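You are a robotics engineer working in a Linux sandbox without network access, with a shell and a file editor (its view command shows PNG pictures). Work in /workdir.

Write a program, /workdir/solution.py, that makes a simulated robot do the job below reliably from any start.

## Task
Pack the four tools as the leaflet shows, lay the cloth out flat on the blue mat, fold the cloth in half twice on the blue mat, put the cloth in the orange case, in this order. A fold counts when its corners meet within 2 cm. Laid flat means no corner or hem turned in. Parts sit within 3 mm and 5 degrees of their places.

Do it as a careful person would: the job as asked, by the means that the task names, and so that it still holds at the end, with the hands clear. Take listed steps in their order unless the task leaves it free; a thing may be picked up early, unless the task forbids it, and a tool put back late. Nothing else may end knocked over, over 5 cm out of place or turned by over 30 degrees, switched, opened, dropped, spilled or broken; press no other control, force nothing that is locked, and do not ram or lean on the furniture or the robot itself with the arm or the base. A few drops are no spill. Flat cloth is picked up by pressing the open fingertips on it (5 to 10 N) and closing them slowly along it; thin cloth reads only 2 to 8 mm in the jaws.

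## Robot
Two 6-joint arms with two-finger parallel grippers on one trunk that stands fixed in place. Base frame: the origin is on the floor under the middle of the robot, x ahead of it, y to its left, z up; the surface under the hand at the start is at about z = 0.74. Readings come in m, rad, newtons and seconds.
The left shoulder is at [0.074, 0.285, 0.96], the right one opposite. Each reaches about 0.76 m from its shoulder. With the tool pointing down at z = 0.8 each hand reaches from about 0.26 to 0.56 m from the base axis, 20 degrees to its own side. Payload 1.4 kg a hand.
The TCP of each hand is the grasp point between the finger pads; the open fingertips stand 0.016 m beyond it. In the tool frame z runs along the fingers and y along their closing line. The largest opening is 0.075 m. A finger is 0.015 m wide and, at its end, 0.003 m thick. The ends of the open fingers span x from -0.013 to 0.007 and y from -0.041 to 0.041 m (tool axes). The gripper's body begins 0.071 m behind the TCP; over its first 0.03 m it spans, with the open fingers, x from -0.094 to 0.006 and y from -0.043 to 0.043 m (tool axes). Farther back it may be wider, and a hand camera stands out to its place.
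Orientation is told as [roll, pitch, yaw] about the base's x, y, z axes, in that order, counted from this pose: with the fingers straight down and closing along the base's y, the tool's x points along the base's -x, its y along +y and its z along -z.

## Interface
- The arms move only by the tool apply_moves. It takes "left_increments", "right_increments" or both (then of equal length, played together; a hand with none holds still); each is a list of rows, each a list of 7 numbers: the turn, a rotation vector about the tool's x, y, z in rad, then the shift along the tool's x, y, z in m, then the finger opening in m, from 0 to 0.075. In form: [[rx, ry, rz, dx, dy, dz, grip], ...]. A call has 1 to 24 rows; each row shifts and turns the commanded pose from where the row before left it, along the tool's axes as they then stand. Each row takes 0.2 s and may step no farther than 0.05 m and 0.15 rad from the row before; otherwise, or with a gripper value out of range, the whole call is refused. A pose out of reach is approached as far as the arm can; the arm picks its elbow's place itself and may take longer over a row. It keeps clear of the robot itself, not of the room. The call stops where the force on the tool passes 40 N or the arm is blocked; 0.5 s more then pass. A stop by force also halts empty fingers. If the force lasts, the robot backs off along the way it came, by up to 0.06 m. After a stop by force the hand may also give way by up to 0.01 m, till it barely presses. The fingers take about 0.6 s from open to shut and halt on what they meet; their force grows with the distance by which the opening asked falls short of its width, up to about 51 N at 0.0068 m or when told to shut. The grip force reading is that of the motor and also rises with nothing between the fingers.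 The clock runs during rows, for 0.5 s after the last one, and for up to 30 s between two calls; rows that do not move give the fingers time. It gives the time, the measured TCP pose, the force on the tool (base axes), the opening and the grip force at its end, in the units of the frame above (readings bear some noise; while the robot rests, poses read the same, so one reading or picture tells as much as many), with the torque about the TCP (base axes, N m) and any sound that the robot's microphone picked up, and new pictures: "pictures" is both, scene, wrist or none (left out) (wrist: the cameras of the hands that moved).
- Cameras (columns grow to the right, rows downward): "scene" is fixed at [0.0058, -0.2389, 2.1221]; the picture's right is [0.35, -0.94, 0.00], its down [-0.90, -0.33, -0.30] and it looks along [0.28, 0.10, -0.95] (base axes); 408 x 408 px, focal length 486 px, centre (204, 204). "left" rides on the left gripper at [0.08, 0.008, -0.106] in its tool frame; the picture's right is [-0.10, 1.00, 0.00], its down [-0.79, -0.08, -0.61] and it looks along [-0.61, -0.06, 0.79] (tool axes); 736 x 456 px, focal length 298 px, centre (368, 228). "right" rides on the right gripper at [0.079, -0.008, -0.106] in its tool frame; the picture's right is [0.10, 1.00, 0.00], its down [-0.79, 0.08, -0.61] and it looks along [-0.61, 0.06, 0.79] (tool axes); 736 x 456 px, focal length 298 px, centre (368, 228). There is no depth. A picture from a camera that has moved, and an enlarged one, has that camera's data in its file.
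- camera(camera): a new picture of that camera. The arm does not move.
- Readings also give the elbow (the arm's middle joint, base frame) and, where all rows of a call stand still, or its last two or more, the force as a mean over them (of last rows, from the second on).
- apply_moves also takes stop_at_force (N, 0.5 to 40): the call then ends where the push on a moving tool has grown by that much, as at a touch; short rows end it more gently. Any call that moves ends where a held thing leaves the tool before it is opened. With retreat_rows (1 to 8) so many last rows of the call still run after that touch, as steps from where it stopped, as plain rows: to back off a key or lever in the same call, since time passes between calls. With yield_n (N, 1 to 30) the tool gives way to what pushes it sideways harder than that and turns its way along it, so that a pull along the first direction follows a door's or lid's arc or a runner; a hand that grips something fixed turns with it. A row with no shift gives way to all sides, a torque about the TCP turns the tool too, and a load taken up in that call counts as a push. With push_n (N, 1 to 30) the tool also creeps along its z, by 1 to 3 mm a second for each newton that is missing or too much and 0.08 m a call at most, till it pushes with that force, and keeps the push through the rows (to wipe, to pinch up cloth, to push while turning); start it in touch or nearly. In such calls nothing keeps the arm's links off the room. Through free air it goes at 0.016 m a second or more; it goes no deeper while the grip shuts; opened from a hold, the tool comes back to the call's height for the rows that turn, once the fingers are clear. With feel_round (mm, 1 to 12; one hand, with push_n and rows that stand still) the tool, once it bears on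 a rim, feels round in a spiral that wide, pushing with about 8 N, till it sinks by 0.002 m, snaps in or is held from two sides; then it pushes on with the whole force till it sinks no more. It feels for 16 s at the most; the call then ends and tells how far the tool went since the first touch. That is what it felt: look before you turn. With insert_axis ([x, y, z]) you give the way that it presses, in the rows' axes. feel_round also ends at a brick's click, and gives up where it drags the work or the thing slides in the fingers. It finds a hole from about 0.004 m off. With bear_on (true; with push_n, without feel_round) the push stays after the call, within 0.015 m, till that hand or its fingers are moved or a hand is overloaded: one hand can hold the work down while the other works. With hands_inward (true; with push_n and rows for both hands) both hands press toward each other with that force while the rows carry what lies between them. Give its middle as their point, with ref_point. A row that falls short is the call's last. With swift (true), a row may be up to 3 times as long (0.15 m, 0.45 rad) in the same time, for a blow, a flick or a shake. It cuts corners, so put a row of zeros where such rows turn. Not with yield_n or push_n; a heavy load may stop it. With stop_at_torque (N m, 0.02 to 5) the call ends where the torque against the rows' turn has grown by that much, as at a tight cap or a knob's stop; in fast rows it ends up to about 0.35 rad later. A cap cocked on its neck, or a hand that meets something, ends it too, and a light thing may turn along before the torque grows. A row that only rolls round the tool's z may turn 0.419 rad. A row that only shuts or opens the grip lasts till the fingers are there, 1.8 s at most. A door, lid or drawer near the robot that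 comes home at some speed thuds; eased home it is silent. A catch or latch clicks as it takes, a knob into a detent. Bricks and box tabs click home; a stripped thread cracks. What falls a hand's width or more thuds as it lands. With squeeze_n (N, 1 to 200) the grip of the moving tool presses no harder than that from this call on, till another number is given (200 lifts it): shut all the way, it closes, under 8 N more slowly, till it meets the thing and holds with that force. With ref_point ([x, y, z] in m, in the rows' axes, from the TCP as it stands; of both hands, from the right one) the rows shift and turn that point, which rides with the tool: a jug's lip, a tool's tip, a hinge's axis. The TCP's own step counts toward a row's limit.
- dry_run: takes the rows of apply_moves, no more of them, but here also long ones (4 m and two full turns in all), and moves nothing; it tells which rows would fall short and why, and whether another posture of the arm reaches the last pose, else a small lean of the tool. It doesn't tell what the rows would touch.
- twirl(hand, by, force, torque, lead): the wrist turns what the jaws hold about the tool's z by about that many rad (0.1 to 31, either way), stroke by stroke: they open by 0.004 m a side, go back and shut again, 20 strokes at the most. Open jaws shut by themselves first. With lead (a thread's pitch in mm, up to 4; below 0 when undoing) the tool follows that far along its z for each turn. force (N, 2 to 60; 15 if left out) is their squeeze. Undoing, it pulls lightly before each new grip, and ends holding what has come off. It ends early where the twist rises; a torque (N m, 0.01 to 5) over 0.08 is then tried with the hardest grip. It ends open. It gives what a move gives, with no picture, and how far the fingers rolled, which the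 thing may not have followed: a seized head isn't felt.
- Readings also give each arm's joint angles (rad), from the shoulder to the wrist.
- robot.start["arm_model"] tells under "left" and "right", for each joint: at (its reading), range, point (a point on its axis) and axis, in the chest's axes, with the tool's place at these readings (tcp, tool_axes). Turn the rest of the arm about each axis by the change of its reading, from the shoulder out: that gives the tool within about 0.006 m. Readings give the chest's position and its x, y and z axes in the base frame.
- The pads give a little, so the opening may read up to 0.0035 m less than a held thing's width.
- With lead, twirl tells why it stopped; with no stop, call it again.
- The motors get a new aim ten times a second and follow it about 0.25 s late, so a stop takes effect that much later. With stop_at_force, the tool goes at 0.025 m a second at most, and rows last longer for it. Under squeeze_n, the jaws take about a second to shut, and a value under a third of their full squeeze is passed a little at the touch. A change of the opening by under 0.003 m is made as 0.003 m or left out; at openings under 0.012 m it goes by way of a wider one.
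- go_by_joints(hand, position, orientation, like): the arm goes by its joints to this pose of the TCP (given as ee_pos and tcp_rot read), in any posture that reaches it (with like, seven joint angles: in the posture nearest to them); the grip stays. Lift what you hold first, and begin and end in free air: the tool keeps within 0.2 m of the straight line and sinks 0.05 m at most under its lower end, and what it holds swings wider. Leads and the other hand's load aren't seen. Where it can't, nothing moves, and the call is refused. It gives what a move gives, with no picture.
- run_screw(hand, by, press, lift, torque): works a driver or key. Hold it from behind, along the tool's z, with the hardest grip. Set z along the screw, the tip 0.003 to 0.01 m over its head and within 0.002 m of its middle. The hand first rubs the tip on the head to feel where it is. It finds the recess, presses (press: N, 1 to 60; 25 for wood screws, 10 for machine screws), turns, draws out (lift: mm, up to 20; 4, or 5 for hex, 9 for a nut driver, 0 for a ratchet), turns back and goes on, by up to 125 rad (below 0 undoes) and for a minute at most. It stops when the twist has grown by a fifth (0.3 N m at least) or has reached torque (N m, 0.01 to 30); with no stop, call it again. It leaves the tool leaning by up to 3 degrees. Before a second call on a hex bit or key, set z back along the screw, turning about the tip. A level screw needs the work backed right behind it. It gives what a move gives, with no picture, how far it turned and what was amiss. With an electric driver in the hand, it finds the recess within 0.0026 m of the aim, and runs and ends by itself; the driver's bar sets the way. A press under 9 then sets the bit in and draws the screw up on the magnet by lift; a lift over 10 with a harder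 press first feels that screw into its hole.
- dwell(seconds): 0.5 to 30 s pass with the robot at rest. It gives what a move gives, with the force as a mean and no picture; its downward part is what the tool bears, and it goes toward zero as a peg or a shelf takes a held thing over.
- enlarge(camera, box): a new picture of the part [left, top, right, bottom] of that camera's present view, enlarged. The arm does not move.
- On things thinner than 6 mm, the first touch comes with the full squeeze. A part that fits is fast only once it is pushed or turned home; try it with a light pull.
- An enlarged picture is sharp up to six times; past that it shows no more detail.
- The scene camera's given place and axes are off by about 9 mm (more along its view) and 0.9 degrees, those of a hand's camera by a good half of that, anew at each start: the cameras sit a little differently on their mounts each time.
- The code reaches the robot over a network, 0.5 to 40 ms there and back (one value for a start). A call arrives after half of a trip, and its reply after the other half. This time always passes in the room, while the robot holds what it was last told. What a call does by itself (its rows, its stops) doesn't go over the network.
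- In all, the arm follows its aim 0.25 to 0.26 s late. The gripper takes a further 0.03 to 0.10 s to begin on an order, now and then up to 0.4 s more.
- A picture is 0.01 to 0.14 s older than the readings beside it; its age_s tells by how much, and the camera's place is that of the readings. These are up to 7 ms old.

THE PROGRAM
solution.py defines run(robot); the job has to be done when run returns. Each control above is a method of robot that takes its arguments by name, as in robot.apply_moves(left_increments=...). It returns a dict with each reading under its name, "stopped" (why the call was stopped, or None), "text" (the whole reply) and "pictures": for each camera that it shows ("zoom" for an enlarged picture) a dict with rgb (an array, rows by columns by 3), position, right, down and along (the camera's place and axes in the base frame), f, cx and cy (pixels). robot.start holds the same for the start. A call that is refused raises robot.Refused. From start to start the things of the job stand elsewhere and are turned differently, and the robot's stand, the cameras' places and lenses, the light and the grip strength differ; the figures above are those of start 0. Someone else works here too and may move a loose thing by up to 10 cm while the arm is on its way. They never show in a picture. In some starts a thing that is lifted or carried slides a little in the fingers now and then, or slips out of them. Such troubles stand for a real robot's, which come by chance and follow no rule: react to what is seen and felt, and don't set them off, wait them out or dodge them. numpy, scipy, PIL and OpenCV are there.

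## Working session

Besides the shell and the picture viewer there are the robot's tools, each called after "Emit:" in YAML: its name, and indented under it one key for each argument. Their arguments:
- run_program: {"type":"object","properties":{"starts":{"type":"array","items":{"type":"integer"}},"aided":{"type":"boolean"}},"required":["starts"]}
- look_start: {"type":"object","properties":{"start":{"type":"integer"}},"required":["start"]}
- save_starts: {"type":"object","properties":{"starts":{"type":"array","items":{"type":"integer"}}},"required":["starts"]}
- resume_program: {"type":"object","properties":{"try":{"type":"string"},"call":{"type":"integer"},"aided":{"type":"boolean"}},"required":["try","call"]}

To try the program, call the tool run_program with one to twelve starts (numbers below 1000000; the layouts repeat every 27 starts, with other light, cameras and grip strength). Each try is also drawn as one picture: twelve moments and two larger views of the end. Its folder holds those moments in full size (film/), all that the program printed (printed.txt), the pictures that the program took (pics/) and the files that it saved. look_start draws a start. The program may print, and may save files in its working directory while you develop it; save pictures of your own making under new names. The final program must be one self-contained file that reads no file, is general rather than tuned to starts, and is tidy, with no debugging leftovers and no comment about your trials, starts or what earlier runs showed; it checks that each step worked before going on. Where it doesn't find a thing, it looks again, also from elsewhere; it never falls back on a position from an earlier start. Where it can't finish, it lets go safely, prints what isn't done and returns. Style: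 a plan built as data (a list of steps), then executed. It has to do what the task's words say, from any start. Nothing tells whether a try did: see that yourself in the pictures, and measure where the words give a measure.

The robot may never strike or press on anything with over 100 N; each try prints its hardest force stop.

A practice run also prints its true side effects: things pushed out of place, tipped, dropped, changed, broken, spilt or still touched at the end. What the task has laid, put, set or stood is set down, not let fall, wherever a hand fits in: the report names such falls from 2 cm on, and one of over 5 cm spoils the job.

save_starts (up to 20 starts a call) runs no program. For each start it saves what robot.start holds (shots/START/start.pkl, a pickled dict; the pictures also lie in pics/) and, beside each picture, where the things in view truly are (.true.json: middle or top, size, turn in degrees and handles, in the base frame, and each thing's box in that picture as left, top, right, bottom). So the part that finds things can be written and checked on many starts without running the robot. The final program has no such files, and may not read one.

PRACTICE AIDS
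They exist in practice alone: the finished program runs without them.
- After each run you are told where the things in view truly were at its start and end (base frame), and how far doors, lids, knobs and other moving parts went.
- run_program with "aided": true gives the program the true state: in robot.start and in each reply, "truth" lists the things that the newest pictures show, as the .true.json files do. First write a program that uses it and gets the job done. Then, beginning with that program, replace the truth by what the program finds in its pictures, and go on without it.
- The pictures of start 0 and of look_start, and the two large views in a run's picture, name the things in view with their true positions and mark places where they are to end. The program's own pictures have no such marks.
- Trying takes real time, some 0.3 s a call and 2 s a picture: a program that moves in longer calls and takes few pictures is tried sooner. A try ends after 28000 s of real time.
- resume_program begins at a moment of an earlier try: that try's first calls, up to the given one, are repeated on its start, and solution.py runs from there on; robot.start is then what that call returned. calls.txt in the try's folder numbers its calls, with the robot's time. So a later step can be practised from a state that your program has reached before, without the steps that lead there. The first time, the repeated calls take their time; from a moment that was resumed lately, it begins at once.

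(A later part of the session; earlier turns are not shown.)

```bash
cd /workdir/dev; cat src/30_arm.py src/40_rig.py
```

```text
# ------------------------------------------------------------- calibration

OFFSET, SAG, BASE_SHIFT, BASE_TURN, MOUNT_SHIFT, MOUNT_TURN = (
    slice(0, 6), slice(6, 12), slice(12, 15), slice(15, 18), slice(18, 21), slice(21, 24))
MODEL_MEAN = np.r_[np.zeros(6), np.radians([0, 0.05, 0.1, 0.22, 0.3, 0]), 0, 0, 0, 0, -0.017, 0, np.zeros(6)]
MODEL_SPREAD = np.r_[np.radians([1, 1, 1, 2.5, 2.5, 3]), np.radians([0.01, 0.05, 0.15, 0.2, 0.4, 0.05]),
                     0.025, 0.025, 0.008, 0.006, 0.006, 0.04, [0.006] * 3, [0.008] * 3]
VIEW_SPREAD = np.diag(np.r_[[0.0006] * 3, [0.002] * 3] ** 2)
STIFFNESS = np.array([80, 80, 80, 12, 12, 12.0])
PLAY_BY_TRAVEL = np.radians([-0.12, 0, 0, 0, -0.04, -0.05])
PLAY_BY_WEIGHT = np.radians([0, 0, 0, 0.12, 0.09, 0.1])


class Arm:
    """One arm: its readings, its command, and a model of where its hand and camera truly are."""

    def __init__(self, hand, start):
        self.hand = hand
        self.model = MODEL_MEAN.copy()
        self.spread = np.diag(MODEL_SPREAD ** 2)
        self.sightings = []
        self.load = None
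        self.travel = np.zeros(6)
        self.q = None
        self.read(start)
        self.command, self.adrift = self.reading, False
        self.grip = min(self.opening, OPEN)
        camera = View(start["pictures"][hand])
        self.gain = camera.gain
        p, R = self.reading
        self.mount = R.T @ (camera.p - p), R.T @ camera.R

    def read(self, reply):
        hand = self.hand
        self.reading = (np.array(reply[hand + "_ee_pos"], float),
                        Rotation.from_euler("xyz", reply[hand + "_tcp_rot"]).as_matrix() @ DOWN)
        self.angles = [float(angle) for angle in reply[hand + "_joint angles"]]
        q = inverse(hand, *self.reading)
        if joint_room(q) < -0.05:
            q = np.delete(self.angles, 2)
        if self.q is not None:
            self.travel = np.clip(self.travel + (q - self.q) / 0.003, -1, 1)
        self.q = q
        self.opening = reply[hand + "_opening"]
        self.force = np.array(reply.get(hand + "_mean force", reply[hand + "_contact_force"]), float)

    def slack(self, q, travel):
        torque = gravity_torque(self.hand, q)
        return (self.model[OFFSET] + self.model[SAG] * torque + PLAY_BY_TRAVEL * travel
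                + PLAY_BY_WEIGHT * np.tanh(torque / 0.05))

    def true_pose(self, q, travel=0):
        p, R, points, axes = forward(self.hand, q + self.slack(q, travel))
        turn, base = exp_rot(self.model[BASE_TURN]), shoulder(self.hand)
        shift = base + self.model[BASE_SHIFT] - turn @ base
        return p @ turn.T + shift, turn @ R, points @ turn.T + shift, axes @ turn.T

    @property
    def pose(self):
        return self.true_pose(self.q, self.travel)[:2]

    def joints_for(self, p, R):
        """The joint readings at which the hand truly has a pose."""
        turn, base = exp_rot(self.model[BASE_TURN]), shoulder(self.hand)
        q = inverse(self.hand, base + (p - base - self.model[BASE_SHIFT]) @ turn, turn.T @ R)
        return q - self.slack(q - self.model[OFFSET], 0)

    def strained(self, q, force):
        """The posture to command so that the soft arm, held up in the posture q, pushes with its fingertips."""
        p, R, points, axes = forward(self.hand, q)
        return q + np.cross(axes, (p + TIP * R[..., 2])[..., None, :] - points) @ force / STIFFNESS

    def pressing(self, p, R, newtons, sideways=(0.0, 0.0)):
        return self.true_pose(self.strained(self.joints_for(p, R), at(sideways, -newtons)))[:2]

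    @property
    def holding(self):
        return self.grip == 0 and self.opening > 0.0006

    @property
    def tip(self):
        p, R = self.pose
        return p + TIP * R[:, 2]

    @property
    def balls(self):
        return link_balls(*self.true_pose(self.q))

    def solids(self, with_camera):
        p, R = self.pose
        return [s @ R.T + p for s in finger_solids(self.opening) + HAND_BODY + HAND_CAMERA * with_camera]

    def lens(self):
        """The camera's place and axes in the tool frame."""
        return self.mount[0] + self.model[MOUNT_SHIFT], exp_rot(self.model[MOUNT_TURN]) @ self.mount[1]

    def camera(self, q, travel):
        """The camera's true pose and the slopes of that pose by the model's values."""
        p, R, points, axes = self.true_pose(q, travel)
        lens_p, lens_R = self.lens()
        eye = p + R @ lens_p
        slopes = np.zeros((6, len(self.model)))
        slopes[:, OFFSET] = np.hstack([np.cross(axes, eye - points), axes]).T
        slopes[:, SAG] = slopes[:, OFFSET] * gravity_torque(self.hand, q)
        slopes[:3, BASE_SHIFT] = np.eye(3)
        slopes[:, BASE_TURN] = np.hstack([np.cross(np.eye(3), eye - points[0]), np.eye(3)]).T
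        slopes[:3, MOUNT_SHIFT] = slopes[3:, MOUNT_TURN] = R
        return eye, R @ lens_R, slopes

    def learn(self, view, evidence):
        """Take in a view that was registered on the mat."""
        information, gradient = evidence
        soften = np.linalg.inv(np.eye(6) + information @ VIEW_SPREAD)
        self.sightings.append((self.q, self.travel, view.p, view.R, soften @ information, soften @ gradient))
        self.refit()

    def refit(self):
        for _ in range(3):
            normal = np.diag(MODEL_SPREAD ** -2.0)
            pull = normal @ (self.model - MODEL_MEAN)
            for q, travel, seen_p, seen_R, information, gradient in self.sightings:
                p, R, slopes = self.camera(q, travel)
                gap = np.r_[p - seen_p, log_rot(R @ seen_R.T)]
                normal += slopes.T @ information @ slopes
                pull += slopes.T @ (information @ gap + gradient)
            self.spread = np.linalg.inv(normal)
            self.model = self.model - self.spread @ pull


# ------------------------------------------------------------------ motion

class Rig:
    """Moves and looks in true coordinates."""

    def __init__(self, robot):
        self.robot = robot
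        self.arms = {hand: Arm(hand, robot.start) for hand in SIDE}
        self.mat = None
        self.poses, self.blocks, self.jammed, self.bumped = {}, {}, False, False
        DBG.start(self)  #dbg

    def take_in(self, reply):
        for arm in self.arms.values():
            arm.read(reply)

    def play(self, tracks, **options):
        """One call of rows that lead through tracks; tell whether all of them ran."""
        ways = {hand: [(*self.arms[hand].command, self.arms[hand].grip)] + track for hand, track in tracks.items()}
        rows = {hand + "_increments": [np.r_[log_rot(R0.T @ R), R0.T @ (p - p0), np.clip(grip, 0, OPEN)].round(7).tolist()
                                       for (p0, R0, _), (p, R, grip) in zip(way, way[1:])] for hand, way in ways.items()}
        reply = self.robot.apply_moves(pictures="none", **rows, **options)
        self.take_in(reply)
        shortfalls = {key.split()[0]: str(note) for key, note in reply.items() if "out of reach" in key}
        notes = " ".join([reply["stopped"] or "", *shortfalls.values()])
        last = min(map(int, re.findall(r"row (\d+)", notes)), default=24)
        for hand, way in ways.items():
            arm = self.arms[hand]
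            (p0, R0, _), (p, R, arm.grip) = way[:max(last, 1) + 1][-2:]
            short = re.search(r"short by ([\d.]+) m", shortfalls.get(hand, ""))
            share = min(float(short[1]) / (norm(p - p0) + 1e-9), 1) if short else 0
            arm.command = arm.reading if reply["stopped"] else (p + share * (p0 - p), R @ exp_rot(share * log_rot(R.T @ R0)))
            arm.adrift |= bool(notes.strip())
        self.jammed, self.bumped = "other arm" in notes, "outside" in notes or "force" in notes
        return not notes.strip()

    def follow(self, tracks, rest=0, **options):
        """Follow lists of (reading position, reading axes, opening), one list a hand; tell whether all of it ran."""
        tracks = {hand: track + track[-1:] * rest for hand, track in tracks.items()}
        return all(self.play({hand: track[first:first + 24] for hand, track in tracks.items()}, **options)
                   for first in range(0, len(next(iter(tracks.values()))), 24))

    def recover(self):
        """After a call that was cut short, in free air: part jammed arms, and tell the robot where its aim is taken to be."""
        if self.jammed:
            self.follow({hand: [(arm.command[0] + [0.0, 0.02 * SIDE[hand], 0.008], arm.command[1], arm.grip)]
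                         for hand, arm in self.arms.items()})
        for hand, arm in self.arms.items():
            if arm.adrift:
                p, R = arm.command
                try:
                    self.take_in(self.robot.go_by_joints(hand=hand, position=p.tolist(), like=arm.angles,
                                                         orientation=Rotation.from_matrix(R @ DOWN).as_euler("xyz").tolist()))
                    arm.adrift = False
                except self.robot.Refused as refusal:
                    DBG.log("!! refused", refusal)  #dbg
                    continue

    def trace(self, stops, step=0.035, rows=1, **options):
        """Take hands straight from stop to stop; each maps a hand to its true (position, axes, opening or None)."""
        tracks = {hand: [] for hand in stops[0]}
        last = {hand: (*self.arms[hand].command, self.arms[hand].grip) for hand in tracks}
        for stop in stops:
            ways, count = {}, rows
            for hand, (p, R, grip) in stop.items():
                before, q = last[hand], self.arms[hand].joints_for(np.asarray(p, float), R)
                if joint_room(q) < -0.02:
                    raise Trouble("a pose is out of the %s arm's reach" % hand)
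                last[hand] = (*forward(hand, q)[:2], before[2] if grip is None else grip)
                shift, turn = last[hand][0] - before[0], log_rot(before[1].T @ last[hand][1])
                ways[hand] = before, shift, turn, last[hand][2] - before[2]
                count = max(count, int(np.ceil(max(norm(shift) / step, norm(turn) / 0.14))))
            for hand, ((p, R, grip), shift, turn, widening) in ways.items():
                tracks[hand] += [(p + u * shift, R @ exp_rot(u * turn), grip + u * widening)
                                 for u in np.linspace(0, 1, count + 1)[1:]]
        return self.follow(tracks, **options)

    def go(self, hand, p, R, grip=None, **options):
        return self.trace([{hand: (p, R, grip)}], **options)

    def set_grip(self, hand, grip, rows=1, **options):
        arm = self.arms[hand]
        return self.follow({hand: [(*arm.command, width) for width in np.linspace(arm.grip, grip, rows + 1)[1:]]},
                           **options)

    def nudge(self, hand, shift, rows):
        """Shift a hand's command, which keeps the offset at which the soft arm follows it."""
        arm = self.arms[hand]
        return self.follow({hand: [(arm.command[0] + share * shift, arm.command[1], arm.grip)
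                                   for share in np.linspace(0, 1, rows + 1)[1:]]}, rest=1)

    def settle(self, poses, within=0.0008, tries=4):
        """Correct the commands till the hands truly rest at their poses."""
        for _ in range(tries):
            tracks = {}
            for hand, (p, R) in poses.items():
                arm = self.arms[hand]
                shift, turn = p - arm.pose[0], log_rot(R @ arm.pose[1].T)
                DBG.log("settle", hand, np.round(shift * 1000, 1), np.round(np.degrees(turn), 1))  #dbg
                if norm(shift) > within or norm(turn) > 20 * within:
                    share = min(0.9, 0.03 / (norm(shift) + 1e-9), 0.1 / (norm(turn) + 1e-9))
                    tracks[hand] = [(arm.command[0] + share * shift, exp_rot(share * turn) @ arm.command[1], arm.grip)]
            if not tracks:
                break
            self.follow(tracks)

    def look(self, hand, window=None, learn=True):
        """A picture from a hand's camera, placed by the arm's model and, where it shows, by the mat."""
        arm = self.arms[hand]
        if window is None:
            picture = self.robot.camera(camera=hand)["pictures"][hand]
        else:
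            picture = self.robot.enlarge(camera=hand, box=[int(round(b)) for b in window])["pictures"]["zoom"]
        view = View(picture, arm.gain)
        view.p, view.R, slopes = arm.camera(arm.q, arm.travel)
        other = self.arms[OTHER[hand]]
        links = [centre + box(*[(-radius, radius)] * 3) * 0.8 for centre, radius in zip(other.balls, BALL_RADII)]
        solids = arm.solids(False) + other.solids(True) + links[len(HAND_BALLS):] + [PLATFORM]
        view.blocked = grown(view.shadow(solids), view.f / 45)
        if learn and window is None and self.mat is not None:
            before = view.p, view.R  #dbg
            evidence = register(view, self.mat, slopes @ arm.spread @ slopes.T + 2 * VIEW_SPREAD)
            DBG.log("register", hand, evidence is not None, np.round((view.p - before[0]) * 1000, 1), np.round(np.degrees(log_rot(view.R @ before[1].T)), 2))  #dbg
            if evidence:
                arm.learn(view, evidence)
        DBG.view(hand, view, picture)  #dbg
        return view

    def room(self, pose, balls, opening, blocks):
        """The least gap between an arm, in each of many postures, and some blocks."""
        p, R, count, gap = pose[0], pose[1], len(HAND_BALLS), np.ones(len(balls))
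        for block in blocks:
            gaps = block.distance(balls[:, :-3]) - BALL_RADII[:-3]
            of_hand = gaps[:, :count].min(1)
            near = of_hand < 0.025 + opening / 2
            of_hand[near] = block.distance(carried(hand_points(round(opening * 1000)), p[near], R[near])).min(1)
            gap = np.min([gap, of_hand, gaps[:, count:].min(1)], 0)
        return gap

    def gaps(self, postures, opening, skip=(), commands=None):
        """For many postures of one arm or both: each arm's room, and the gap between the arms.

        The robot keeps clear of itself where it reckons its commanded postures to be, so those gaps count too.
        """
        found, balls, count = [], {}, len(HAND_BALLS)
        blocks = BODY + [block for name, some in self.blocks.items() if name not in skip for block in some]
        for hand, arm in self.arms.items():
            pose = arm.true_pose(np.reshape(postures.get(hand, arm.q), (-1, 6)))
            reckoned = forward(hand, np.reshape((commands or postures).get(hand, arm.q), (-1, 6)))
            true, told = balls[hand] = np.array([link_balls(*pose), link_balls(*reckoned)])
            if hand in postures:
                own = np.concatenate([told[:, -6:], reckoned[2][:, :1], reckoned[2][:, :1] - 0.08 * UP], 1)
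                found.append(np.min([ball_gap(told[:, :count], own, BALL_RADII[:count, None] + 0.045),
                                     carried(HAND_CORNERS, *pose[:2])[..., 2].min(1) - MAT_Z + 0.008,
                                     self.room(pose, true, opening, blocks), self.room(reckoned, told, opening, BODY)], 0))
                if arm.load is not None and not skip:
                    load = carried(arm.load, *pose[:2])
                    found.append(np.min([block.distance(load) for block in blocks] + [load[..., 2] - TABLE_Z - 0.018], (0, 2)))
        if not set(skip) & set(SIDE):
            found.append(ball_gap(*balls.values(), BALL_RADII[:, None] + BALL_RADII).min(0))
        return np.stack(found, -1).reshape(next(iter(postures.values())).shape[:-1] + (-1,))

    def lack(self, postures, opening, skip=(), gap=0.018, slack=0.07, commands=None):
        """How much postures lack room or reach: zero if they have plenty, one if they have none to spare."""
        reach = np.stack([joint_room(q) for q in (commands or postures).values()], -1)
        gaps = self.gaps(postures, opening, skip, commands)
        return norm(np.maximum(1 - np.concatenate([gaps / gap, reach / slack], -1), 0))

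    def posed(self, wishes, last=None, opening=0.0, **options):
        """Poses for {hand: (fingertips, attitude)} that have room, with attitudes near these and the last ones.

        Gives the poses by hand, and how much they lack room.
        """
        tips, wanted = (np.array(values, float) for values in zip(*wishes.values()))
        last = np.array([attitude((last[hand] if last else self.arms[hand].pose)[1]) for hand in wishes])
        last[:, 0] = wanted[:, 0] + wrap(last[:, 0] - wanted[:, 0])

        def poses(angles):
            axes = aim(*parts(angles))
            return {hand: (tips[k] - TIP * axes[..., k, :, 2], axes[..., k, :, :]) for k, hand in enumerate(wishes)}

        def lack(angles):
            return self.lack({hand: self.arms[hand].joints_for(*pose) for hand, pose in poses(angles).items()},
                             opening, **options)

        def cost(angles):
            return ((angles - wanted) ** 2 + 0.5 * (angles - last) ** 2).sum((1, 2)) + 6 * lack(angles) ** 2

        best = minimise(cost, np.linspace(wanted, last, 4), 0.3)
        return poses(best), lack(best)

    def carry(self, stops, grip=None, skip=(), **options):
        """Take hands through stops of {hand: (fingertips, attitude)}, leaning and turning them where room needs it."""
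        goals, poses = [], None
        for stop in stops:
            poses, lack = self.posed(stop, poses, max(grip or 0, *(self.arms[hand].grip for hand in stop)), skip=skip)
            if lack > 0.7: DBG.log("tight", round(lack, 2), {h: (np.round(g[0], 3).tolist(), np.round(np.degrees(attitude(g[1]))).tolist(), round(joint_room(self.arms[h].joints_for(*g)), 2)) for h, g in poses.items()}, np.round(self.gaps({h: self.arms[h].joints_for(*g) for h, g in poses.items()}, 0), 3))  #dbg
            if lack > 1.5:
                raise Trouble("the arms have no room for a move")
            goals.append({hand: (*pose, grip) for hand, pose in poses.items()})
        for _ in range(3):
            if self.trace(goals, **options):
                return
            self.recover()
            away = [sum(norm(p - self.arms[hand].pose[0]) for hand, (p, _, _) in goal.items()) for goal in goals]
            goals = goals[min(int(np.argmin(away)) + 1, len(goals) - 1):]
        raise Trouble("the arms were stopped on their way")

    def shift(self, hands, *steps, **options):
        """Move fingertips to offsets from where they are, keeping the hands' attitudes where there is room."""
        now = {hand: (self.arms[hand].tip, attitude(self.arms[hand].pose[1])) for hand in hands}
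        self.carry([{hand: (tip + step, angles) for hand, (tip, angles) in now.items()} for step in steps], **options)

    def viewpoint(self, hand, points, distances, upright=1.0, away_from=(), lowest=0.84, count=4000):
        """A tool pose from which the hand's camera sees points well, from other directions than the given eyes."""
        arm = self.arms[hand]
        points = np.asarray(points, float)
        middle = points.mean(0)
        lens_p, lens_R = arm.lens()
        draw = np.random.default_rng(len(away_from)).uniform
        heading = bearing(middle - shoulder(hand)) + draw(-1.0, 1.0, count)
        angles = np.c_[heading, -draw(-0.5, 1.2, count), draw(-1.3, 1.3, count) * draw(0, 1, count)]
        axes = Rotation.from_euler("ZYZ", angles).as_matrix() @ DOWN
        camera = View({"rgb": np.zeros((456, 736, 3)), "f": 297.6, "cx": 368, "cy": 228, "position": lens_p,
                       **dict(zip(("right", "down", "along"), lens_R.T))}, 1.0)
        camera.blocked = grown(camera.shadow(finger_solids(arm.grip) + HAND_BODY), 12)
        spot = lens_p + unit(camera.sight(draw((200, 30), (536, 260), (count, 2))) @ lens_R.T) * draw(
            *distances, (count, 1))
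        tcp = middle - np.einsum("nij,nj->ni", axes, spot)
        eyes = tcp + axes @ lens_p
        pixels = camera.pixels(np.einsum("nji,nmj->nmi", axes, points - tcp[:, None]))
        seen = camera.free(pixels) & ((pixels > 12) & (pixels < camera.size - 12)).all(-1)
        rays = unit(points - eyes[:, None])
        ledge = (PLATFORM[-1, 2] - eyes[:, None, 2]) / np.minimum(rays[..., 2], -1e-3)
        seen &= (eyes[:, None, 0] + ledge * rays[..., 0] > PLATFORM[-1, 0] + 0.01) | (points[:, 2] > PLATFORM[-1, 2])
        for centre, radius in zip(self.arms[OTHER[hand]].balls, BALL_RADII):
            depth = np.einsum("nmi,ni->nm", rays, centre - eyes)
            seen &= (norm(centre - eyes)[:, None] ** 2 - depth ** 2 > radius ** 2) | (depth < 0)
        score = (4 * seen.mean(1) + 2 * upright * -rays[..., 2].mean(1) - 0.5 * norm(eyes - middle) / distances[1]
                 - 0.3 * norm(tcp - arm.pose[0]) - 0.1 * np.abs(angles[:, 2]))
        for eye in away_from:
            score += 2 * np.minimum(norm(unit(eyes - middle) - unit(eye - middle)), 0.5)
        postures = arm.joints_for(tcp, axes)
        order = [i for i in np.argsort(-score) if tcp[i, 2] > lowest and eyes[i, 0] > 0.2 and joint_room(postures[i]) > 0.05]
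        for first in range(0, len(order), 100):
            some = np.array(order[first:first + 100])
            for i in some[self.gaps({hand: postures[some]}, arm.grip).min(1) > 0.03]:
                DBG.log("viewpoint", hand, np.round(tcp[i], 2), np.round(angles[i], 2), seen[i].mean())  #dbg
                return tcp[i], axes[i]
        raise Trouble("no place to look from")

    def route(self, goals, opening):
        """Postures, by step and hand, that lead through free air to the goals' poses; None if no way is found."""
        arms = [self.arms[hand] for hand in goals]
        start = np.array([inverse(arm.hand, *arm.command) for arm in arms])
        end = np.array([arm.joints_for(np.asarray(p, float), R) for arm, (p, R, _) in zip(arms, goals.values())])

        def way(detours, count):
            bends = np.maximum(1 - 3 * np.abs(np.linspace(0, 1, count)[:, None] - [1 / 3, 2 / 3]), 0)
            return np.linspace(start, end, count) + np.einsum("ck,...khj->...chj", bends, detours)

        def spare(postures):
            """How far each step is from having too little room, which may be less near a tight start or end."""
            by_hand = dict(zip(goals, np.moveaxis(postures, -2, 0)))
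            heights = [self.arms[hand].true_pose(q)[0][..., 2:] - MAT_Z - 0.035 for hand, q in by_hand.items()]
            gaps = np.concatenate([self.gaps(by_hand, opening), joint_room(postures) / 2, *heights], -1)
            run = 0.04 * np.cumsum(np.abs(np.diff(postures, axis=-3, prepend=postures[..., :1, :, :])).max((-1, -2)), -1)
            need = np.minimum(gaps[..., :1, :] + run[..., None], gaps[..., -1:, :] + (run[..., -1:] - run)[..., None])
            return (gaps - np.minimum(need, 0.025) + 0.004).min(-1), gaps.min(-1)

        def cost(detours):
            postures = way(detours, 22)
            length = norm(np.diff(postures, axis=1) * [1.5, 1.5, 1.5, 1, 1, 0.7]).max(-1).sum(-1)
            return length + 60 * np.maximum(-spare(postures)[0], 0).sum(-1)

        best = np.zeros((2,) + start.shape)
        if spare(way(best, 40))[0].min() < 0:
            lifts = np.array([[inverse(arm.hand, forward(arm.hand, q)[0] + 0.03 * UP, forward(arm.hand, q)[1]) - q
                               for arm, q in zip(arms, postures)] for postures in (start, end)]).clip(-0.2, 0.2)
            waits = np.array([start - end, end - start]) / 3
            seeds = [high * lifts + waits * np.reshape(wait, (2, 1, 1)) for high in (0, 1.5, 3, 5)
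                     for wait in itertools.product((0, 1), repeat=2)]
            for spread in (0.15, 0.5):
                best = minimise(cost, seeds + [best], spread, rounds=4, count=40)
                if spare(way(best, 40))[0].min() > -0.006:
                    break
        postures = way(best, 121)
        margin, gaps = spare(postures)
        DBG.log("travel", list(goals), round(np.abs(best).max(), 2), round(margin.min(), 3), round(gaps.min(), 3))  #dbg
        return postures if margin.min() > -0.012 and gaps.min() > min(0.003, gaps[[0, -1]].min() - 0.006) else None

    def travel(self, goals, rest=0, parking=False):
        """Take hands through free air to their true (position, axes, opening or None), keeping clear of things."""
        grips = {hand: self.arms[hand].grip if grip is None else grip for hand, (_, _, grip) in goals.items()}
        for attempt in range(3):
            self.recover()
            postures = self.route(goals, max(*grips.values(), *(self.arms[hand].grip for hand in goals)))
            if postures is None:
                idle = [hand for hand in SIDE if not self.arms[hand].holding and (len(goals) == 2 or hand not in goals)]
                if attempt >= len(idle) or parking:
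                    break
                self.park(idle[attempt])
                continue
            poses = [forward(hand, postures[:, k])[:2] for k, hand in enumerate(goals)]
            picked = [0]
            for i in range(1, len(postures)):
                if i + 1 == len(postures) or any(
                        norm(p[i + 1] - p[picked[-1]]) > 0.046 or norm(log_rot(R[picked[-1]].T @ R[i + 1])) > 0.145
                        for p, R in poses):
                    picked.append(i)
            if self.follow({hand: [(p[i], R[i], grips[hand]) for i in picked[1:]] for hand, (p, R) in zip(goals, poses)},
                           rest=rest):
                return
            if self.bumped and not self.jammed:
                break
        raise Trouble("no clear way for the %s arm" % " and ".join(goals))

    def park(self, hand):
        y = 0.42 if hand == "left" else -0.3 if self.mat is None else max(self.mat[1] - 0.48, -0.42)
        self.travel({hand: (np.array([0.3, y, 1.0]), aim(0.2 * SIDE[hand], 0.3), None)}, parking=True)

    def survey(self, hand, points, distances, **options):
        self.travel({hand: (*self.viewpoint(hand, points, distances, **options), None)}, rest=1)
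        return self.look(hand)
```

```bash
cd /workdir/dev; cat src/50_things.py src/52_bench.py src/55_packing.py
```

```text
# -------------------------------------------------- the tools and their case

FLOOR_Z, FOAM_Z, RIM_Z = 0.744, 0.772, 0.776
STANDING = np.diag([0.02, 0.02, 0.0005, 0.001, 0.001, 0.5])


def disc(radius):
    return radius * along(np.linspace(0, 2 * np.pi, 24, endpoint=False))


def prism(ring, low, high, taper=1.0):
    return np.vstack([at(ring, low), at(taper * ring, high)])


def rounded(solid, radius):
    return (solid[:, None] + radius * unit(box(*[(-1, 0, 1)] * 3))).reshape(-1, 3)


def standing(spot, yaw, z=TABLE_Z):
    return at(spot, z), rot_z(yaw)


def chained(first, second):
    """The pose that second, given in the frame of the pose first, has in the frame that first is given in."""
    return first[0] + turned(first[1], second[0]), first[1] @ second[1]


def inverted(pose):
    R = pose[1].swapaxes(-1, -2)
    return -turned(R, pose[0]), R


def beyond_hull(pixels, corners):
    """How far pixels lie outside the convex hull of some corners."""
    hull = corners[cv2.convexHull(corners.astype(np.float32), returnPoints=False)[:, 0]]
    normals = -left_of(unit(np.roll(hull, -1, 0) - hull))
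    return (pixels @ normals.T - (hull * normals).sum(1)).max(1)


class Shape:
    """A thing that is known by its colour.

    Each of its layers, from the bottom up, tells whether it has that colour, and shows where all its solids show.
    """

    def __init__(self, name, colour, shade, layers, yaws, marks=None):
        self.name, self.colour, self.shade, self.layers, self.yaws = name, colour, np.array(shade, float), layers, yaws
        self.painted = [solids[0] for coloured, *solids in layers if coloured]
        self.marks = self.painted if marks is None else marks

    def beyond(self, view, pixels, pose):
        """How far pixels lie outside the coloured part."""
        distance = np.full(len(pixels), 1e3)
        for coloured, *solids in self.layers:
            solids = [np.maximum(carried(solid, *pose), [-9, -9, view.level]) for solid in solids]
            gap = np.max([beyond_hull(pixels, view.pixels(solid)) for solid in solids], 0)
            distance = np.minimum(distance, gap) if coloured else np.maximum(distance, -gap)
        return distance

    def border(self, view):
        """The pixels at which the colour ends."""
        points, normals = outline(view.mask(self.colour) & ~view.blocked, 2, holes=True)
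        offsets = np.arange(-3, 3.1, 0.5)
        line = points[:, None] + offsets[:, None] * normals[:, None]
        shift, _ = steepest(view.sample(view.rgb, line) @ self.shade, offsets)
        return (points + shift[:, None] * normals)[view.free(line).all(1)]

    def fit(self, views, pose, spread, reach=8.0):
        """The pose near a given one that fits the views best; the columns of spread are likely twists from it."""
        def moved(shares):
            twist = spread @ shares
            return pose[0] + twist[:3], exp_rot(twist[3:]) @ pose[1]

        def misfit(shares):
            return np.concatenate([self.beyond(view, border, moved(shares)) for view, border in zip(views, borders)])

        borders = [self.border(view) for view in views]
        borders = [border[np.abs(self.beyond(view, border, pose)) < 2.5 * reach] for view, border in zip(views, borders)]
        shares, prior = np.zeros(spread.shape[1]), np.eye(spread.shape[1])
        for scale in np.r_[np.geomspace(reach, 0.8, 8), 0.8, 0.8]:
            errors = misfit(shares)
            slopes = np.array([misfit(shares + 0.02 * way) - errors for way in prior]).T / 0.02
            weights = 1 / (1 + (errors / scale) ** 2) ** 2 / (2 * scale) ** 2
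            shares -= np.linalg.solve(slopes.T @ (slopes * weights[:, None]) + prior, slopes.T @ (weights * errors) + shares)
        return moved(shares)

    def match(self, views, pose):
        """How well the colour covers what it should in each view and nothing near it, from zero to one."""
        scores = []
        for view in views:
            corners = view.pixels(carried(np.vstack(self.painted), *pose))
            low, high = np.clip([corners.min(0) - 4, corners.max(0) + 4], 0, view.size)
            pixels = box(*np.linspace(low, high, 90).T, (0,))[:, :2]
            distance, seen = self.beyond(view, pixels, pose), view.sample(view.mask(self.colour), pixels) > 0.5
            near = view.free(pixels) & (distance < 8) & (np.abs(distance) > 0.7)
            scores.append((near & seen & (distance < 0)).sum() / max((near & (seen | (distance < 0))).sum(), 60))
        return np.array(scores)

    def find(self, views, spots):
        """The pose in which the thing stands near one of many spots, or None if it is not seen well from two sides."""
        def colour_at(points):
            pixels = [view.pixels(points) for view in views]
            return np.mean([view.sample(view.mask(self.colour), px) for view, px in zip(views, pixels)], 0)

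        middles = np.concatenate([np.tile(mark.mean(0), (len(mark[::1 + len(mark) // 12]), 1)) for mark in self.marks])
        offsets = np.concatenate([mark[::1 + len(mark) // 12] for mark in self.marks]) - middles
        found = []
        for yaw in self.yaws:
            near = spots[colour_at(carried(np.unique(middles, axis=0), *standing(spots, yaw))).max(1) > 0.3 / len(views)]
            if len(near):
                inside, outside = (colour_at(carried(middles + size * offsets + pad * unit(offsets), *standing(near, yaw)))
                                   for size, pad in ((0.55, 0.0), (1.4, 0.008)))
                votes = inside.mean(1) - outside.mean(1)
                best = (votes > votes.max() - 0.05) & (norm(near - near[votes.argmax()]) < 0.08)
                found.append(self.fit(views, standing(near[best].mean(0), yaw), STANDING, 5 + 100 * norm(offsets).max()))
        scores = [np.sort(self.match(views, pose))[::-1] for pose in found]
        best = max(range(len(found)), key=lambda k: scores[k].sum(), default=None)
        DBG.log("find", self.name, None if best is None else (np.round(scores[best], 2), DBG.off(self.name, found[best])))  #dbg
        return found[best] if found and scores[best][0] > 0.6 and scores[best][1] > 0.4 else None


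class Tool(Shape):
    """A tool whose foot is its frame's origin and whose longer side lies along x.

    Its body is made of rounded boxes (half length, half breadth, radius, top); it is gripped at a height where it
    has the given length and breadth. The pocket is its place in the case.
    """

    def __init__(self, name, colour, shade, layers, body, height, widths, pocket):
        self.round = widths[0] == widths[1]
        super().__init__(name, colour, shade, layers, [0.0] if self.round else np.radians([0, 45, 90, 135]))
        self.body, self.height, self.widths = body, height, widths
        self.pocket = standing(pocket, 0.0, FLOOR_Z - TABLE_Z)
        self.solids = [prism(disc(r) if r else rectangle((x, y)), 0.0, top) for x, y, r, top in body]
        self.points = np.vstack([LATTICE @ box((-x - r, x + r), (-y - r, y + r), (0, top)) for x, y, r, top in body])

    def blocks(self, pose):
        return [Block((*pose[0][:2], bearing(pose[1][:, 0])), (x, y), pose[0][2] + top, radius=r) for x, y, r, top in self.body]


TOOLS = [
    Tool("screen spray", is_navy, (-1, -1, 2),
         [(True, prism(disc(0.0173), 0.0295, 0.0675)), (False, prism(disc(0.0172), 0.0675, 0.082, 0.55)),
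          (True, prism(disc(0.0094), 0.082, 0.1055))],
         [(0, 0, 0.0175, 0.08), (0, 0, 0.0095, 0.106)], 0.060, (0.034, 0.034), (0.139, 0.0755)),
    Tool("module puller", is_red, (1, -1, 0),
         [(True, prism(rectangle((0.0085, 0.0058)), 0.0144, 0.047)),
          (True, rounded(prism(rectangle((0.0257, 0.0053)), 0.051, 0.060), 0.004))],
         [(0.025, 0.016, 0, 0.014), (0.03, 0.0095, 0, 0.064)], 0.056, (0.060, 0.018), (0.139, 0.0187)),
    Tool("dusting brush", is_green, (-1, 1, 0),
         [(True, prism(rectangle((0.020, 0.006)), 0.0, 0.0575)), (False, prism(rectangle((0.0205, 0.0065)), 0.0575, 0.09))],
         [(0.0205, 0.0065, 0, 0.09)], 0.058, (0.041, 0.013), (0.139, -0.034)),
    Tool("pocket torch", is_purple, (0, -1, 1), [(True, prism(disc(0.010), 0.030, 0.080))],
         [(0, 0, 0.013, 0.084)], 0.062, (0.020, 0.020), (0.139, -0.079)),
]

# The case's origin lies under the middle of its free floor; its foam insert lies toward +x.
CASE = Shape("service case", is_orange, (1, 0, -1),
             [(True, box((-0.106, 0.180), (-0.106, 0.106), (0.0, 0.036))),
              (False, box((0.102, 0.176), (-0.102, 0.102), (0.004, 0.032)), box((-0.102, 0.176), (-0.102, 0.102), (0.036,)))],
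             np.radians([0, 90, 180, 270]), [prism(disc(0.12), 0.004, 0.004)])
CASE_WALLS = (((0.037, 0.104), (0.143, 0.002), RIM_Z), ((0.037, -0.104), (0.143, 0.002), RIM_Z),
              ((-0.104, 0), (0.002, 0.106), RIM_Z), ((0.178, 0), (0.002, 0.106), RIM_Z), ((0.139, 0), (0.037, 0.102), FOAM_Z))

# The leaflet is known by the orange drawings on its leaning face.
LEAFLET_HALF, LEAFLET_TOP, LEAFLET_LEAN = (0.0965, 0.21), 1.005, 0.61
LEAFLET = Shape("case leaflet", is_orange, (1, 0, -1), [
    (True, np.array([[rise * np.sin(LEAFLET_LEAN) - LEAFLET_HALF[0], y, rise * np.cos(LEAFLET_LEAN)] for y, rise in drawing]))
    for drawing in (((-0.163, 0.020), (-0.090, 0.020), (-0.092, 0.093), (-0.166, 0.093)),
                    ((0.092, 0.053), (0.047, 0.096), (-0.040, 0.083), (0.023, 0.025)),
                    ((0.210, 0.195), (0.190, 0.218), (0.125, 0.212), (0.166, 0.175)))], np.radians([-10, 0, 10]))


# ------------------------------------------------------ getting to know the bench

# Places (x, y to the hand's side, z) and attitudes (heading, tilt, spin) from which the mat shows an arm's errors.
CALIBRATION = [(0.41, 0.04, 0.90, 0.27, 0.50, -0.08), (0.35, 0.15, 0.90, 1.16, 0.52, 0.67), (0.36, 0.34, 0.89, -0.09, -0.21, 0.60),
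               (0.30, 0.19, 0.95, 1.44, -0.10, 0.42), (0.50, 0.26, 0.95, 0.73, 0.24, 0.95), (0.39, 0.30, 0.90, 1.43, 0.63, -0.62)]


def anchor(rig):
    """Shift the frame, which hangs on the mat's rough pose, so that the shoulders lie where the robot has them."""
    left, right = (arm.model[BASE_SHIFT] for arm in rig.arms.values())
    shift, yaw = -at(left + right, 0.0) / 2, (left - right)[0] / norm(shoulder("left") - shoulder("right"))
    middle = (shoulder("left") + shoulder("right")) / 2
    move = middle + shift - rot_z(yaw) @ middle, rot_z(yaw)
    rig.mat = np.r_[chained(move, standing(rig.mat, 0.0))[0][:2], rig.mat[2] + yaw]
    for arm in rig.arms.values():
        arm.sightings = [(q, travel, *chained(move, (p, R)), *evidence) for q, travel, p, R, *evidence in arm.sightings]
        arm.refit()
    DBG.log("anchor", np.round(shift, 3), round(yaw, 3), np.round(rig.mat, 4))  #dbg


def fence(rig):
    """Keep the arms out of the walls and of the parts of the table that have not been looked at."""
    def block(middle, half, top, **options):
        return Block((*place(rig.mat, middle), rig.mat[2]), half, top, **options)

    rig.blocks = {"walls": [block((0, -1.112), (1.5, 0.5), 3.0), block((0.99, 0), (0.5, 1.5), 3.0)],
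                  "far left": [block((0, 0.62), (0.12, 0.1), 0.77), block((0, 0.9), (0.2, 0.16), 0.86)],
                  LEAFLET.name: [block((0.32, 0), (0.1, 0.33), LEAFLET_TOP, lean=0.55)],
                  "unseen": [block((0.2, -0.45), (0.25, 0.24), 0.85)]}


def calibrate(rig):
    """Find the mat, and learn from views of it where the hands and their cameras truly are."""
    views = [View(picture) for picture in rig.robot.start["pictures"].values()]
    for hand in (*SIDE, None):
        rig.mat = find_mat(views)
        if rig.mat is not None:
            break
        if hand is None:
            raise Trouble("the mat is nowhere to be seen")
        rig.park(hand)
        views += [rig.look(hand), View(rig.robot.camera(camera="scene")["pictures"]["scene"])]
    fence(rig)
    x, y, _ = rig.mat
    for hand in SIDE:
        rig.look(hand)
    for hand, side in SIDE.items():
        rig.park(OTHER[hand])
        for ahead, aside, z, heading, tilt, spin in CALIBRATION:
            p = [ahead + 0.5 * (x - 0.41), 0.8 * y + side * aside, z]
            rig.travel({hand: (p, aim(-side * heading, tilt, 0, -side * spin), None)}, rest=1)
            rig.look(hand)
        if len(rig.arms[hand].sightings) < 4:
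            raise Trouble("the %s hand's camera does not see the mat well" % hand)
    anchor(rig)
    fence(rig)


def view_of(rig, view, shape, level=0.0):
    """A view without what the known tools in front of a thing hide of it."""
    def away(name):
        return norm(rig.poses[name][0][:2] - view.p[:2])

    front = [tool for tool in TOOLS if tool.name in rig.poses and (shape is CASE or away(tool.name) < away(shape.name))]
    return view.behind([carried(solid, *rig.poses[tool.name]) for tool in front for solid in tool.solids], level)


def search(rig, shapes, middle, half, height, least=2):
    """Look at a part of the table from one side after another till all the shapes are found. Gives poses and views."""
    spots = middle + box(*[np.arange(-h, h, 0.005) for h in half], (0,))[:, :2]
    sights = at(middle, TABLE_Z) + box(*[np.linspace(-h, h, 4) for h in half], (0, height))
    views, poses = [], {}
    for _ in range(5):
        views.append(rig.survey("right", sights[sights[:, 0] > 0.19], (0.3, 0.55), upright=0.5, lowest=0.92,
                                away_from=[view.p for view in views]))
        if len(views) >= least:
            poses.update({shape.name: shape.find(views, spots) for shape in shapes if poses.get(shape.name) is None})
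            if all(pose is not None for pose in poses.values()):
                return poses, views
    raise Trouble("not to be seen: " + ", ".join(name for name, pose in poses.items() if pose is None))


def note_case(rig, pose):
    rig.poses[CASE.name] = pose
    where = (*pose[0][:2], bearing(pose[1][:, 0]))
    rig.blocks[CASE.name] = [Block((*place(where, middle), where[2]), half, top) for middle, half, top in CASE_WALLS]


def note_tool(rig, tool, pose):
    rig.poses[tool.name], rig.blocks[tool.name] = pose, tool.blocks(pose)


def find_tools(rig, tools):
    """Find where some tools stand."""
    rig.set_grip("right", 0.0)
    poses, views = search(rig, tools, rig.mat[:2] + [0.16, -0.38], (0.28, 0.27), 0.08, 3)
    rig.poses.update(poses)
    for tool in tools:
        clear = [view_of(rig, view, tool) for view in views]
        fits = [tool.fit(clear, standing(poses[tool.name][0], yaw), STANDING, 4.0) for yaw in tool.yaws]
        note_tool(rig, tool, max(fits, key=lambda pose: tool.match(clear, pose).sum()))
        DBG.log("refit", tool.name, np.round(tool.match(clear, rig.poses[tool.name]), 2), DBG.off(tool.name, rig.poses[tool.name]))  #dbg


def survey_bench(rig):
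    """Find the leaflet's stand, the case and the tools."""
    rig.set_grip("right", 0.0)
    p, R = search(rig, [LEAFLET], rig.mat[:2] + [0.33, 0.0], (0.09, 0.2), 0.15)[0][LEAFLET.name]
    rig.blocks[LEAFLET.name] = [Block((*p[:2], bearing(R[:, 0])), LEAFLET_HALF, LEAFLET_TOP, radius=0.006, lean=LEAFLET_LEAN)]
    note_case(rig, search(rig, [CASE], rig.mat[:2] + [-0.04, -0.34], (0.15, 0.13), 0.04)[0][CASE.name])
    find_tools(rig, TOOLS)
    del rig.blocks["unseen"]


# --------------------------------------------------------- packing the tools

APPROACH, CLEARANCE = 0.075, 0.009
IN_HAND = np.diag([0.003, 0.0015, 0.002, 0.025, 0.06, 0.025])
IN_VIEW = np.diag([0.004, 0.004, 0.001, 0.004, 0.004, 0.02])
TILTS = np.radians(np.arange(-30, 66, 5))


def crampedness(rig, tool, hand_poses, opening, rises):
    """How much the right hand lacks room at each of many poses, on the way there and at some rises above them."""
    arm, (p, R) = rig.arms["right"], hand_poses
    steps = np.array([p - back * R[..., 2] for back in (APPROACH, APPROACH / 2)] + [p + rise * UP for rise in rises])
    postures = arm.joints_for(steps, R)
    low = carried(HAND_CORNERS, p, R)[..., 2].min(-1) - TABLE_Z
    lack, possible = np.full(p.shape[:-1], 9.0), (joint_room(postures).min(0) > 0) & (low > 0.026)
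    if possible.any():
        lack[possible] = rig.lack({"right": postures[:, possible]}, opening, [tool.name], 0.016, 0.07).max(0)
    return lack


def plan_seating(rig, tool, grips, seat, width):
    """For each grip, a pose of the hand in the tool's frame: the best pose of the tool at its seat, and its cost."""
    yaws = np.arange(0, 2 * np.pi, np.pi / 12 if tool.round else np.pi)
    p, R = chained((seat[0], (seat[1] @ rot_z(yaws))[:, None]), grips)
    costs = (4 * crampedness(rig, tool, (p, R), width + 0.012, (0.0, 0.04)) ** 2
             + 0.1 * wrap(bearing(-R[..., 0]) - bearing(p - shoulder("right"))) ** 2)
    return seat[1] @ rot_z(yaws[costs.argmin(0)]), costs.min(0)


def plan_grip(rig, tool, seat):
    """A pose of the hand in the tool's frame that has room both where the tool stands and at a seat, and the width held."""
    pose, choices = rig.poses[tool.name], []
    for heading in np.arange(0, 2 * np.pi, np.pi / 12 if tool.round else np.pi / 2):
        width = tool.widths[int(abs(np.cos(heading)) > 0.5)]
        grips = np.tile(tool.height * UP, (len(TILTS), 1)), aim(heading, TILTS)
        if not (tool.round and choices):
            seating = plan_seating(rig, tool, grips, seat, width)[1]
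        p, R = chained(pose, grips)
        costs = (4 * crampedness(rig, tool, (p, R), min(width + 2 * CLEARANCE, OPEN), (0.0, 0.045)) ** 2 + seating
                 + 0.1 * wrap(bearing(-R[..., 0]) - bearing(p - shoulder("right"))) ** 2 + 0.5 * TILTS ** 2 + 10 * width)
        choices.append((costs.min(), (tool.height * UP, aim(heading, TILTS[costs.argmin()])), width))
    cost, grip, width = min(choices, key=lambda choice: choice[0])
    DBG.log("grip", tool.name, round(cost, 2), np.round(np.degrees(attitude(pose[1] @ grip[1])[:2])), width)  #dbg
    return grip, width, cost


def see_held(rig, tool, view, held):
    """The pose of a held tool in the hand's frame, from a view and a likely pose."""
    hand = rig.arms["right"].pose
    pose = tool.fit([view], chained(hand, held), np.kron(np.eye(2), hand[1]) @ IN_HAND)
    DBG.log("held", np.round(tool.match([view], pose), 2), np.round(inverted(hand)[1] @ (pose[0] - chained(hand, held)[0]) * 1000, 1), np.round(np.degrees(log_rot(hand[1].T @ pose[1] @ held[1].T)), 1), DBG.off(tool.name, pose))  #dbg
    DBG.shape(view, tool, pose)  #dbg
    if tool.match([view], pose)[0] < 0.6:
        raise Trouble("the %s has slipped in the fingers" % tool.name)
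    held, rig.poses[tool.name] = chained(inverted(hand), pose), pose
    rig.arms["right"].load = carried(tool.points, *held)
    return held


def take_tool(rig, tool, grip, width):
    """Grip a tool and lift it. Gives its pose in the hand's frame."""
    arm, opening = rig.arms["right"], min(width + 2 * CLEARANCE, OPEN)
    p, R = chained(rig.poses[tool.name], grip)
    rig.travel({"right": (p - APPROACH * R[:, 2], R, opening)}, rest=1)
    for back in (APPROACH / 2, 0.0):
        views = [view_of(rig, rig.look("right", learn=False), tool)]
        pose = tool.fit(views, rig.poses[tool.name], STANDING * 0.3)
        DBG.log("seen", np.round(tool.match(views, pose), 2), DBG.off(tool.name, pose))  #dbg
        DBG.shape(views[0], tool, pose)  #dbg
        if tool.match(views, pose)[0] < 0.6 or norm(pose[0] - rig.poses[tool.name][0]) > 0.012:
            raise Trouble("the %s has been moved" % tool.name)
        note_tool(rig, tool, pose)
        p, R = chained(pose, grip)
        rig.go("right", p - back * R[:, 2] + (arm.true_pose(inverse("right", *arm.command))[0] - arm.pose[0]) * (back == 0), R, step=0.015, rest=1)
        rig.settle({"right": (p - back * R[:, 2], R)}, 0.0015 if back == 0 else 0.002, 3)
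    rig.set_grip("right", 0.0, rest=1)
    DBG.log("gripped", arm.opening, np.round((arm.pose[0] - p) * 1000, 1))  #dbg
    if not -0.005 < arm.opening - width < 0.004:
        raise Trouble("the %s is not between the fingers" % tool.name)
    held = inverted((grip[0] + pose[1].T @ (arm.pose[0] - p - R[:, 1] * ((arm.pose[0] - p) @ R[:, 1])), grip[1]))
    del rig.blocks[tool.name]
    arm.load = carried(tool.points, *held)
    rig.go("right", p + 0.05 * UP, R, step=0.02, rest=1)
    return see_held(rig, tool, rig.look("right", learn=False), held)


def seat_tool(rig, tool, held, width):
    """Bring a held tool over its pocket, as one picture shows both, and lower it to the case's floor."""
    def hand_at(height):
        seat = chained(case, tool.pocket)[0] + height * UP
        return chained((seat, case[1] @ turn), inverted(held))

    def height():
        return chained(arm.pose, held)[0][2] - chained(case, tool.pocket)[0][2]

    arm, case, depth = rig.arms["right"], rig.poses[CASE.name], FOAM_Z - FLOOR_Z
    turn = case[1].T @ plan_seating(rig, tool, [x[None] for x in inverted(held)], chained(case, tool.pocket), width)[0][0]
    rig.travel({"right": (*hand_at(depth + 0.03), None)}, rest=1)
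    for miss in 0.002 * np.array([[0, 0, 0], [0, 0, 0], [1, 0, 0], [-1, 0, 0], [0, 1, 0], [0, -1, 0]]):
        for above in (0.01, 0.003):
            if not arm.holding:
                raise Trouble("the %s slipped out of the fingers" % tool.name)
            view = rig.look("right", learn=False)
            held = see_held(rig, tool, view, held)
            view = view_of(rig, view, CASE)
            case = CASE.fit([view], case, IN_VIEW)
            DBG.log("case", np.round(CASE.match([view], case), 2), DBG.off(CASE.name, case))  #dbg
            DBG.shape(view, CASE, case)  #dbg
            if CASE.match([view], case)[0] < 0.4:
                raise Trouble("the case has been moved")
            p, R = hand_at(depth + above)
            rig.settle({"right": (p + miss, R)}, 0.002 if above > 0.005 else 0.0006, 3 if above > 0.005 else 5)
        rig.look("right", learn=False); DBG.log("over", DBG.off(tool.name, chained(arm.pose, held)), DBG.rel(tool.name))  #dbg
        rig.nudge("right", -0.015 * UP, rows=4)
        DBG.log("dipped", round(height(), 4), DBG.rel(tool.name))  #dbg
        if height() < depth - 0.004:
            break
        rig.nudge("right", 0.02 * UP, rows=2)
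    else:
        raise Trouble("the %s does not go into its pocket" % tool.name)
    for _ in range(3):
        rig.nudge("right", -(max(height(), 0) + 0.006) * UP, rows=4)
        DBG.log("sunk", round(height(), 4), DBG.rel(tool.name))  #dbg
        if height() < 0.002:
            break
    note_tool(rig, tool, chained(arm.pose, held))


def let_go(rig, width):
    """Open the right hand and draw it back along its fingers."""
    arm = rig.arms["right"]
    p, R = arm.pose
    arm.load = None
    rig.set_grip("right", min(width + 0.012, OPEN), rest=1)
    rig.go("right", p - APPROACH * R[:, 2], R, step=0.015, rest=1)


def is_packed(rig, tool):
    """Whether a new view shows a tool in its pocket."""
    view = rig.look("right", learn=False)
    seat = chained(CASE.fit([view_of(rig, view, CASE)], rig.poses[CASE.name], IN_VIEW), tool.pocket)
    view = view_of(rig, view, tool, FOAM_Z)
    p, R = pose = tool.fit([view], seat, np.diag([0.0007, 0.0007, 0.005, 0.03, 0.03, 0.03]))
    DBG.log("packed", np.round(tool.match([view], pose), 2), np.round((p - seat[0]) * 1000, 1), np.round(np.degrees(log_rot(R @ seat[1].T)), 1), DBG.rel(tool.name))  #dbg
    DBG.shape(view, tool, pose)  #dbg
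    return tool.match([view], pose)[0] > 0.6 and norm(p - seat[0]) < 0.003 and norm(log_rot(R @ seat[1].T)) < 0.085


def pack_tool(rig, tool):
    """Take a tool from where it stands and set it into its pocket."""
    for _ in range(4):
        grip, width, cost = plan_grip(rig, tool, chained(rig.poses[CASE.name], tool.pocket))
        try:
            if cost > 5:
                raise Trouble("there is no room to grip the %s" % tool.name)
            seat_tool(rig, tool, take_tool(rig, tool, grip, width), width)
            let_go(rig, width)
            is_packed(rig, tool)
            return
        except Trouble as trouble:
            DBG.log("TROUBLE", trouble, where(trouble))  #dbg
            if rig.arms["right"].load is not None or "moved" not in str(trouble):
                raise
            find_tools(rig, TOOLS[TOOLS.index(tool):])
    raise Trouble("the %s could not be packed" % tool.name)
```

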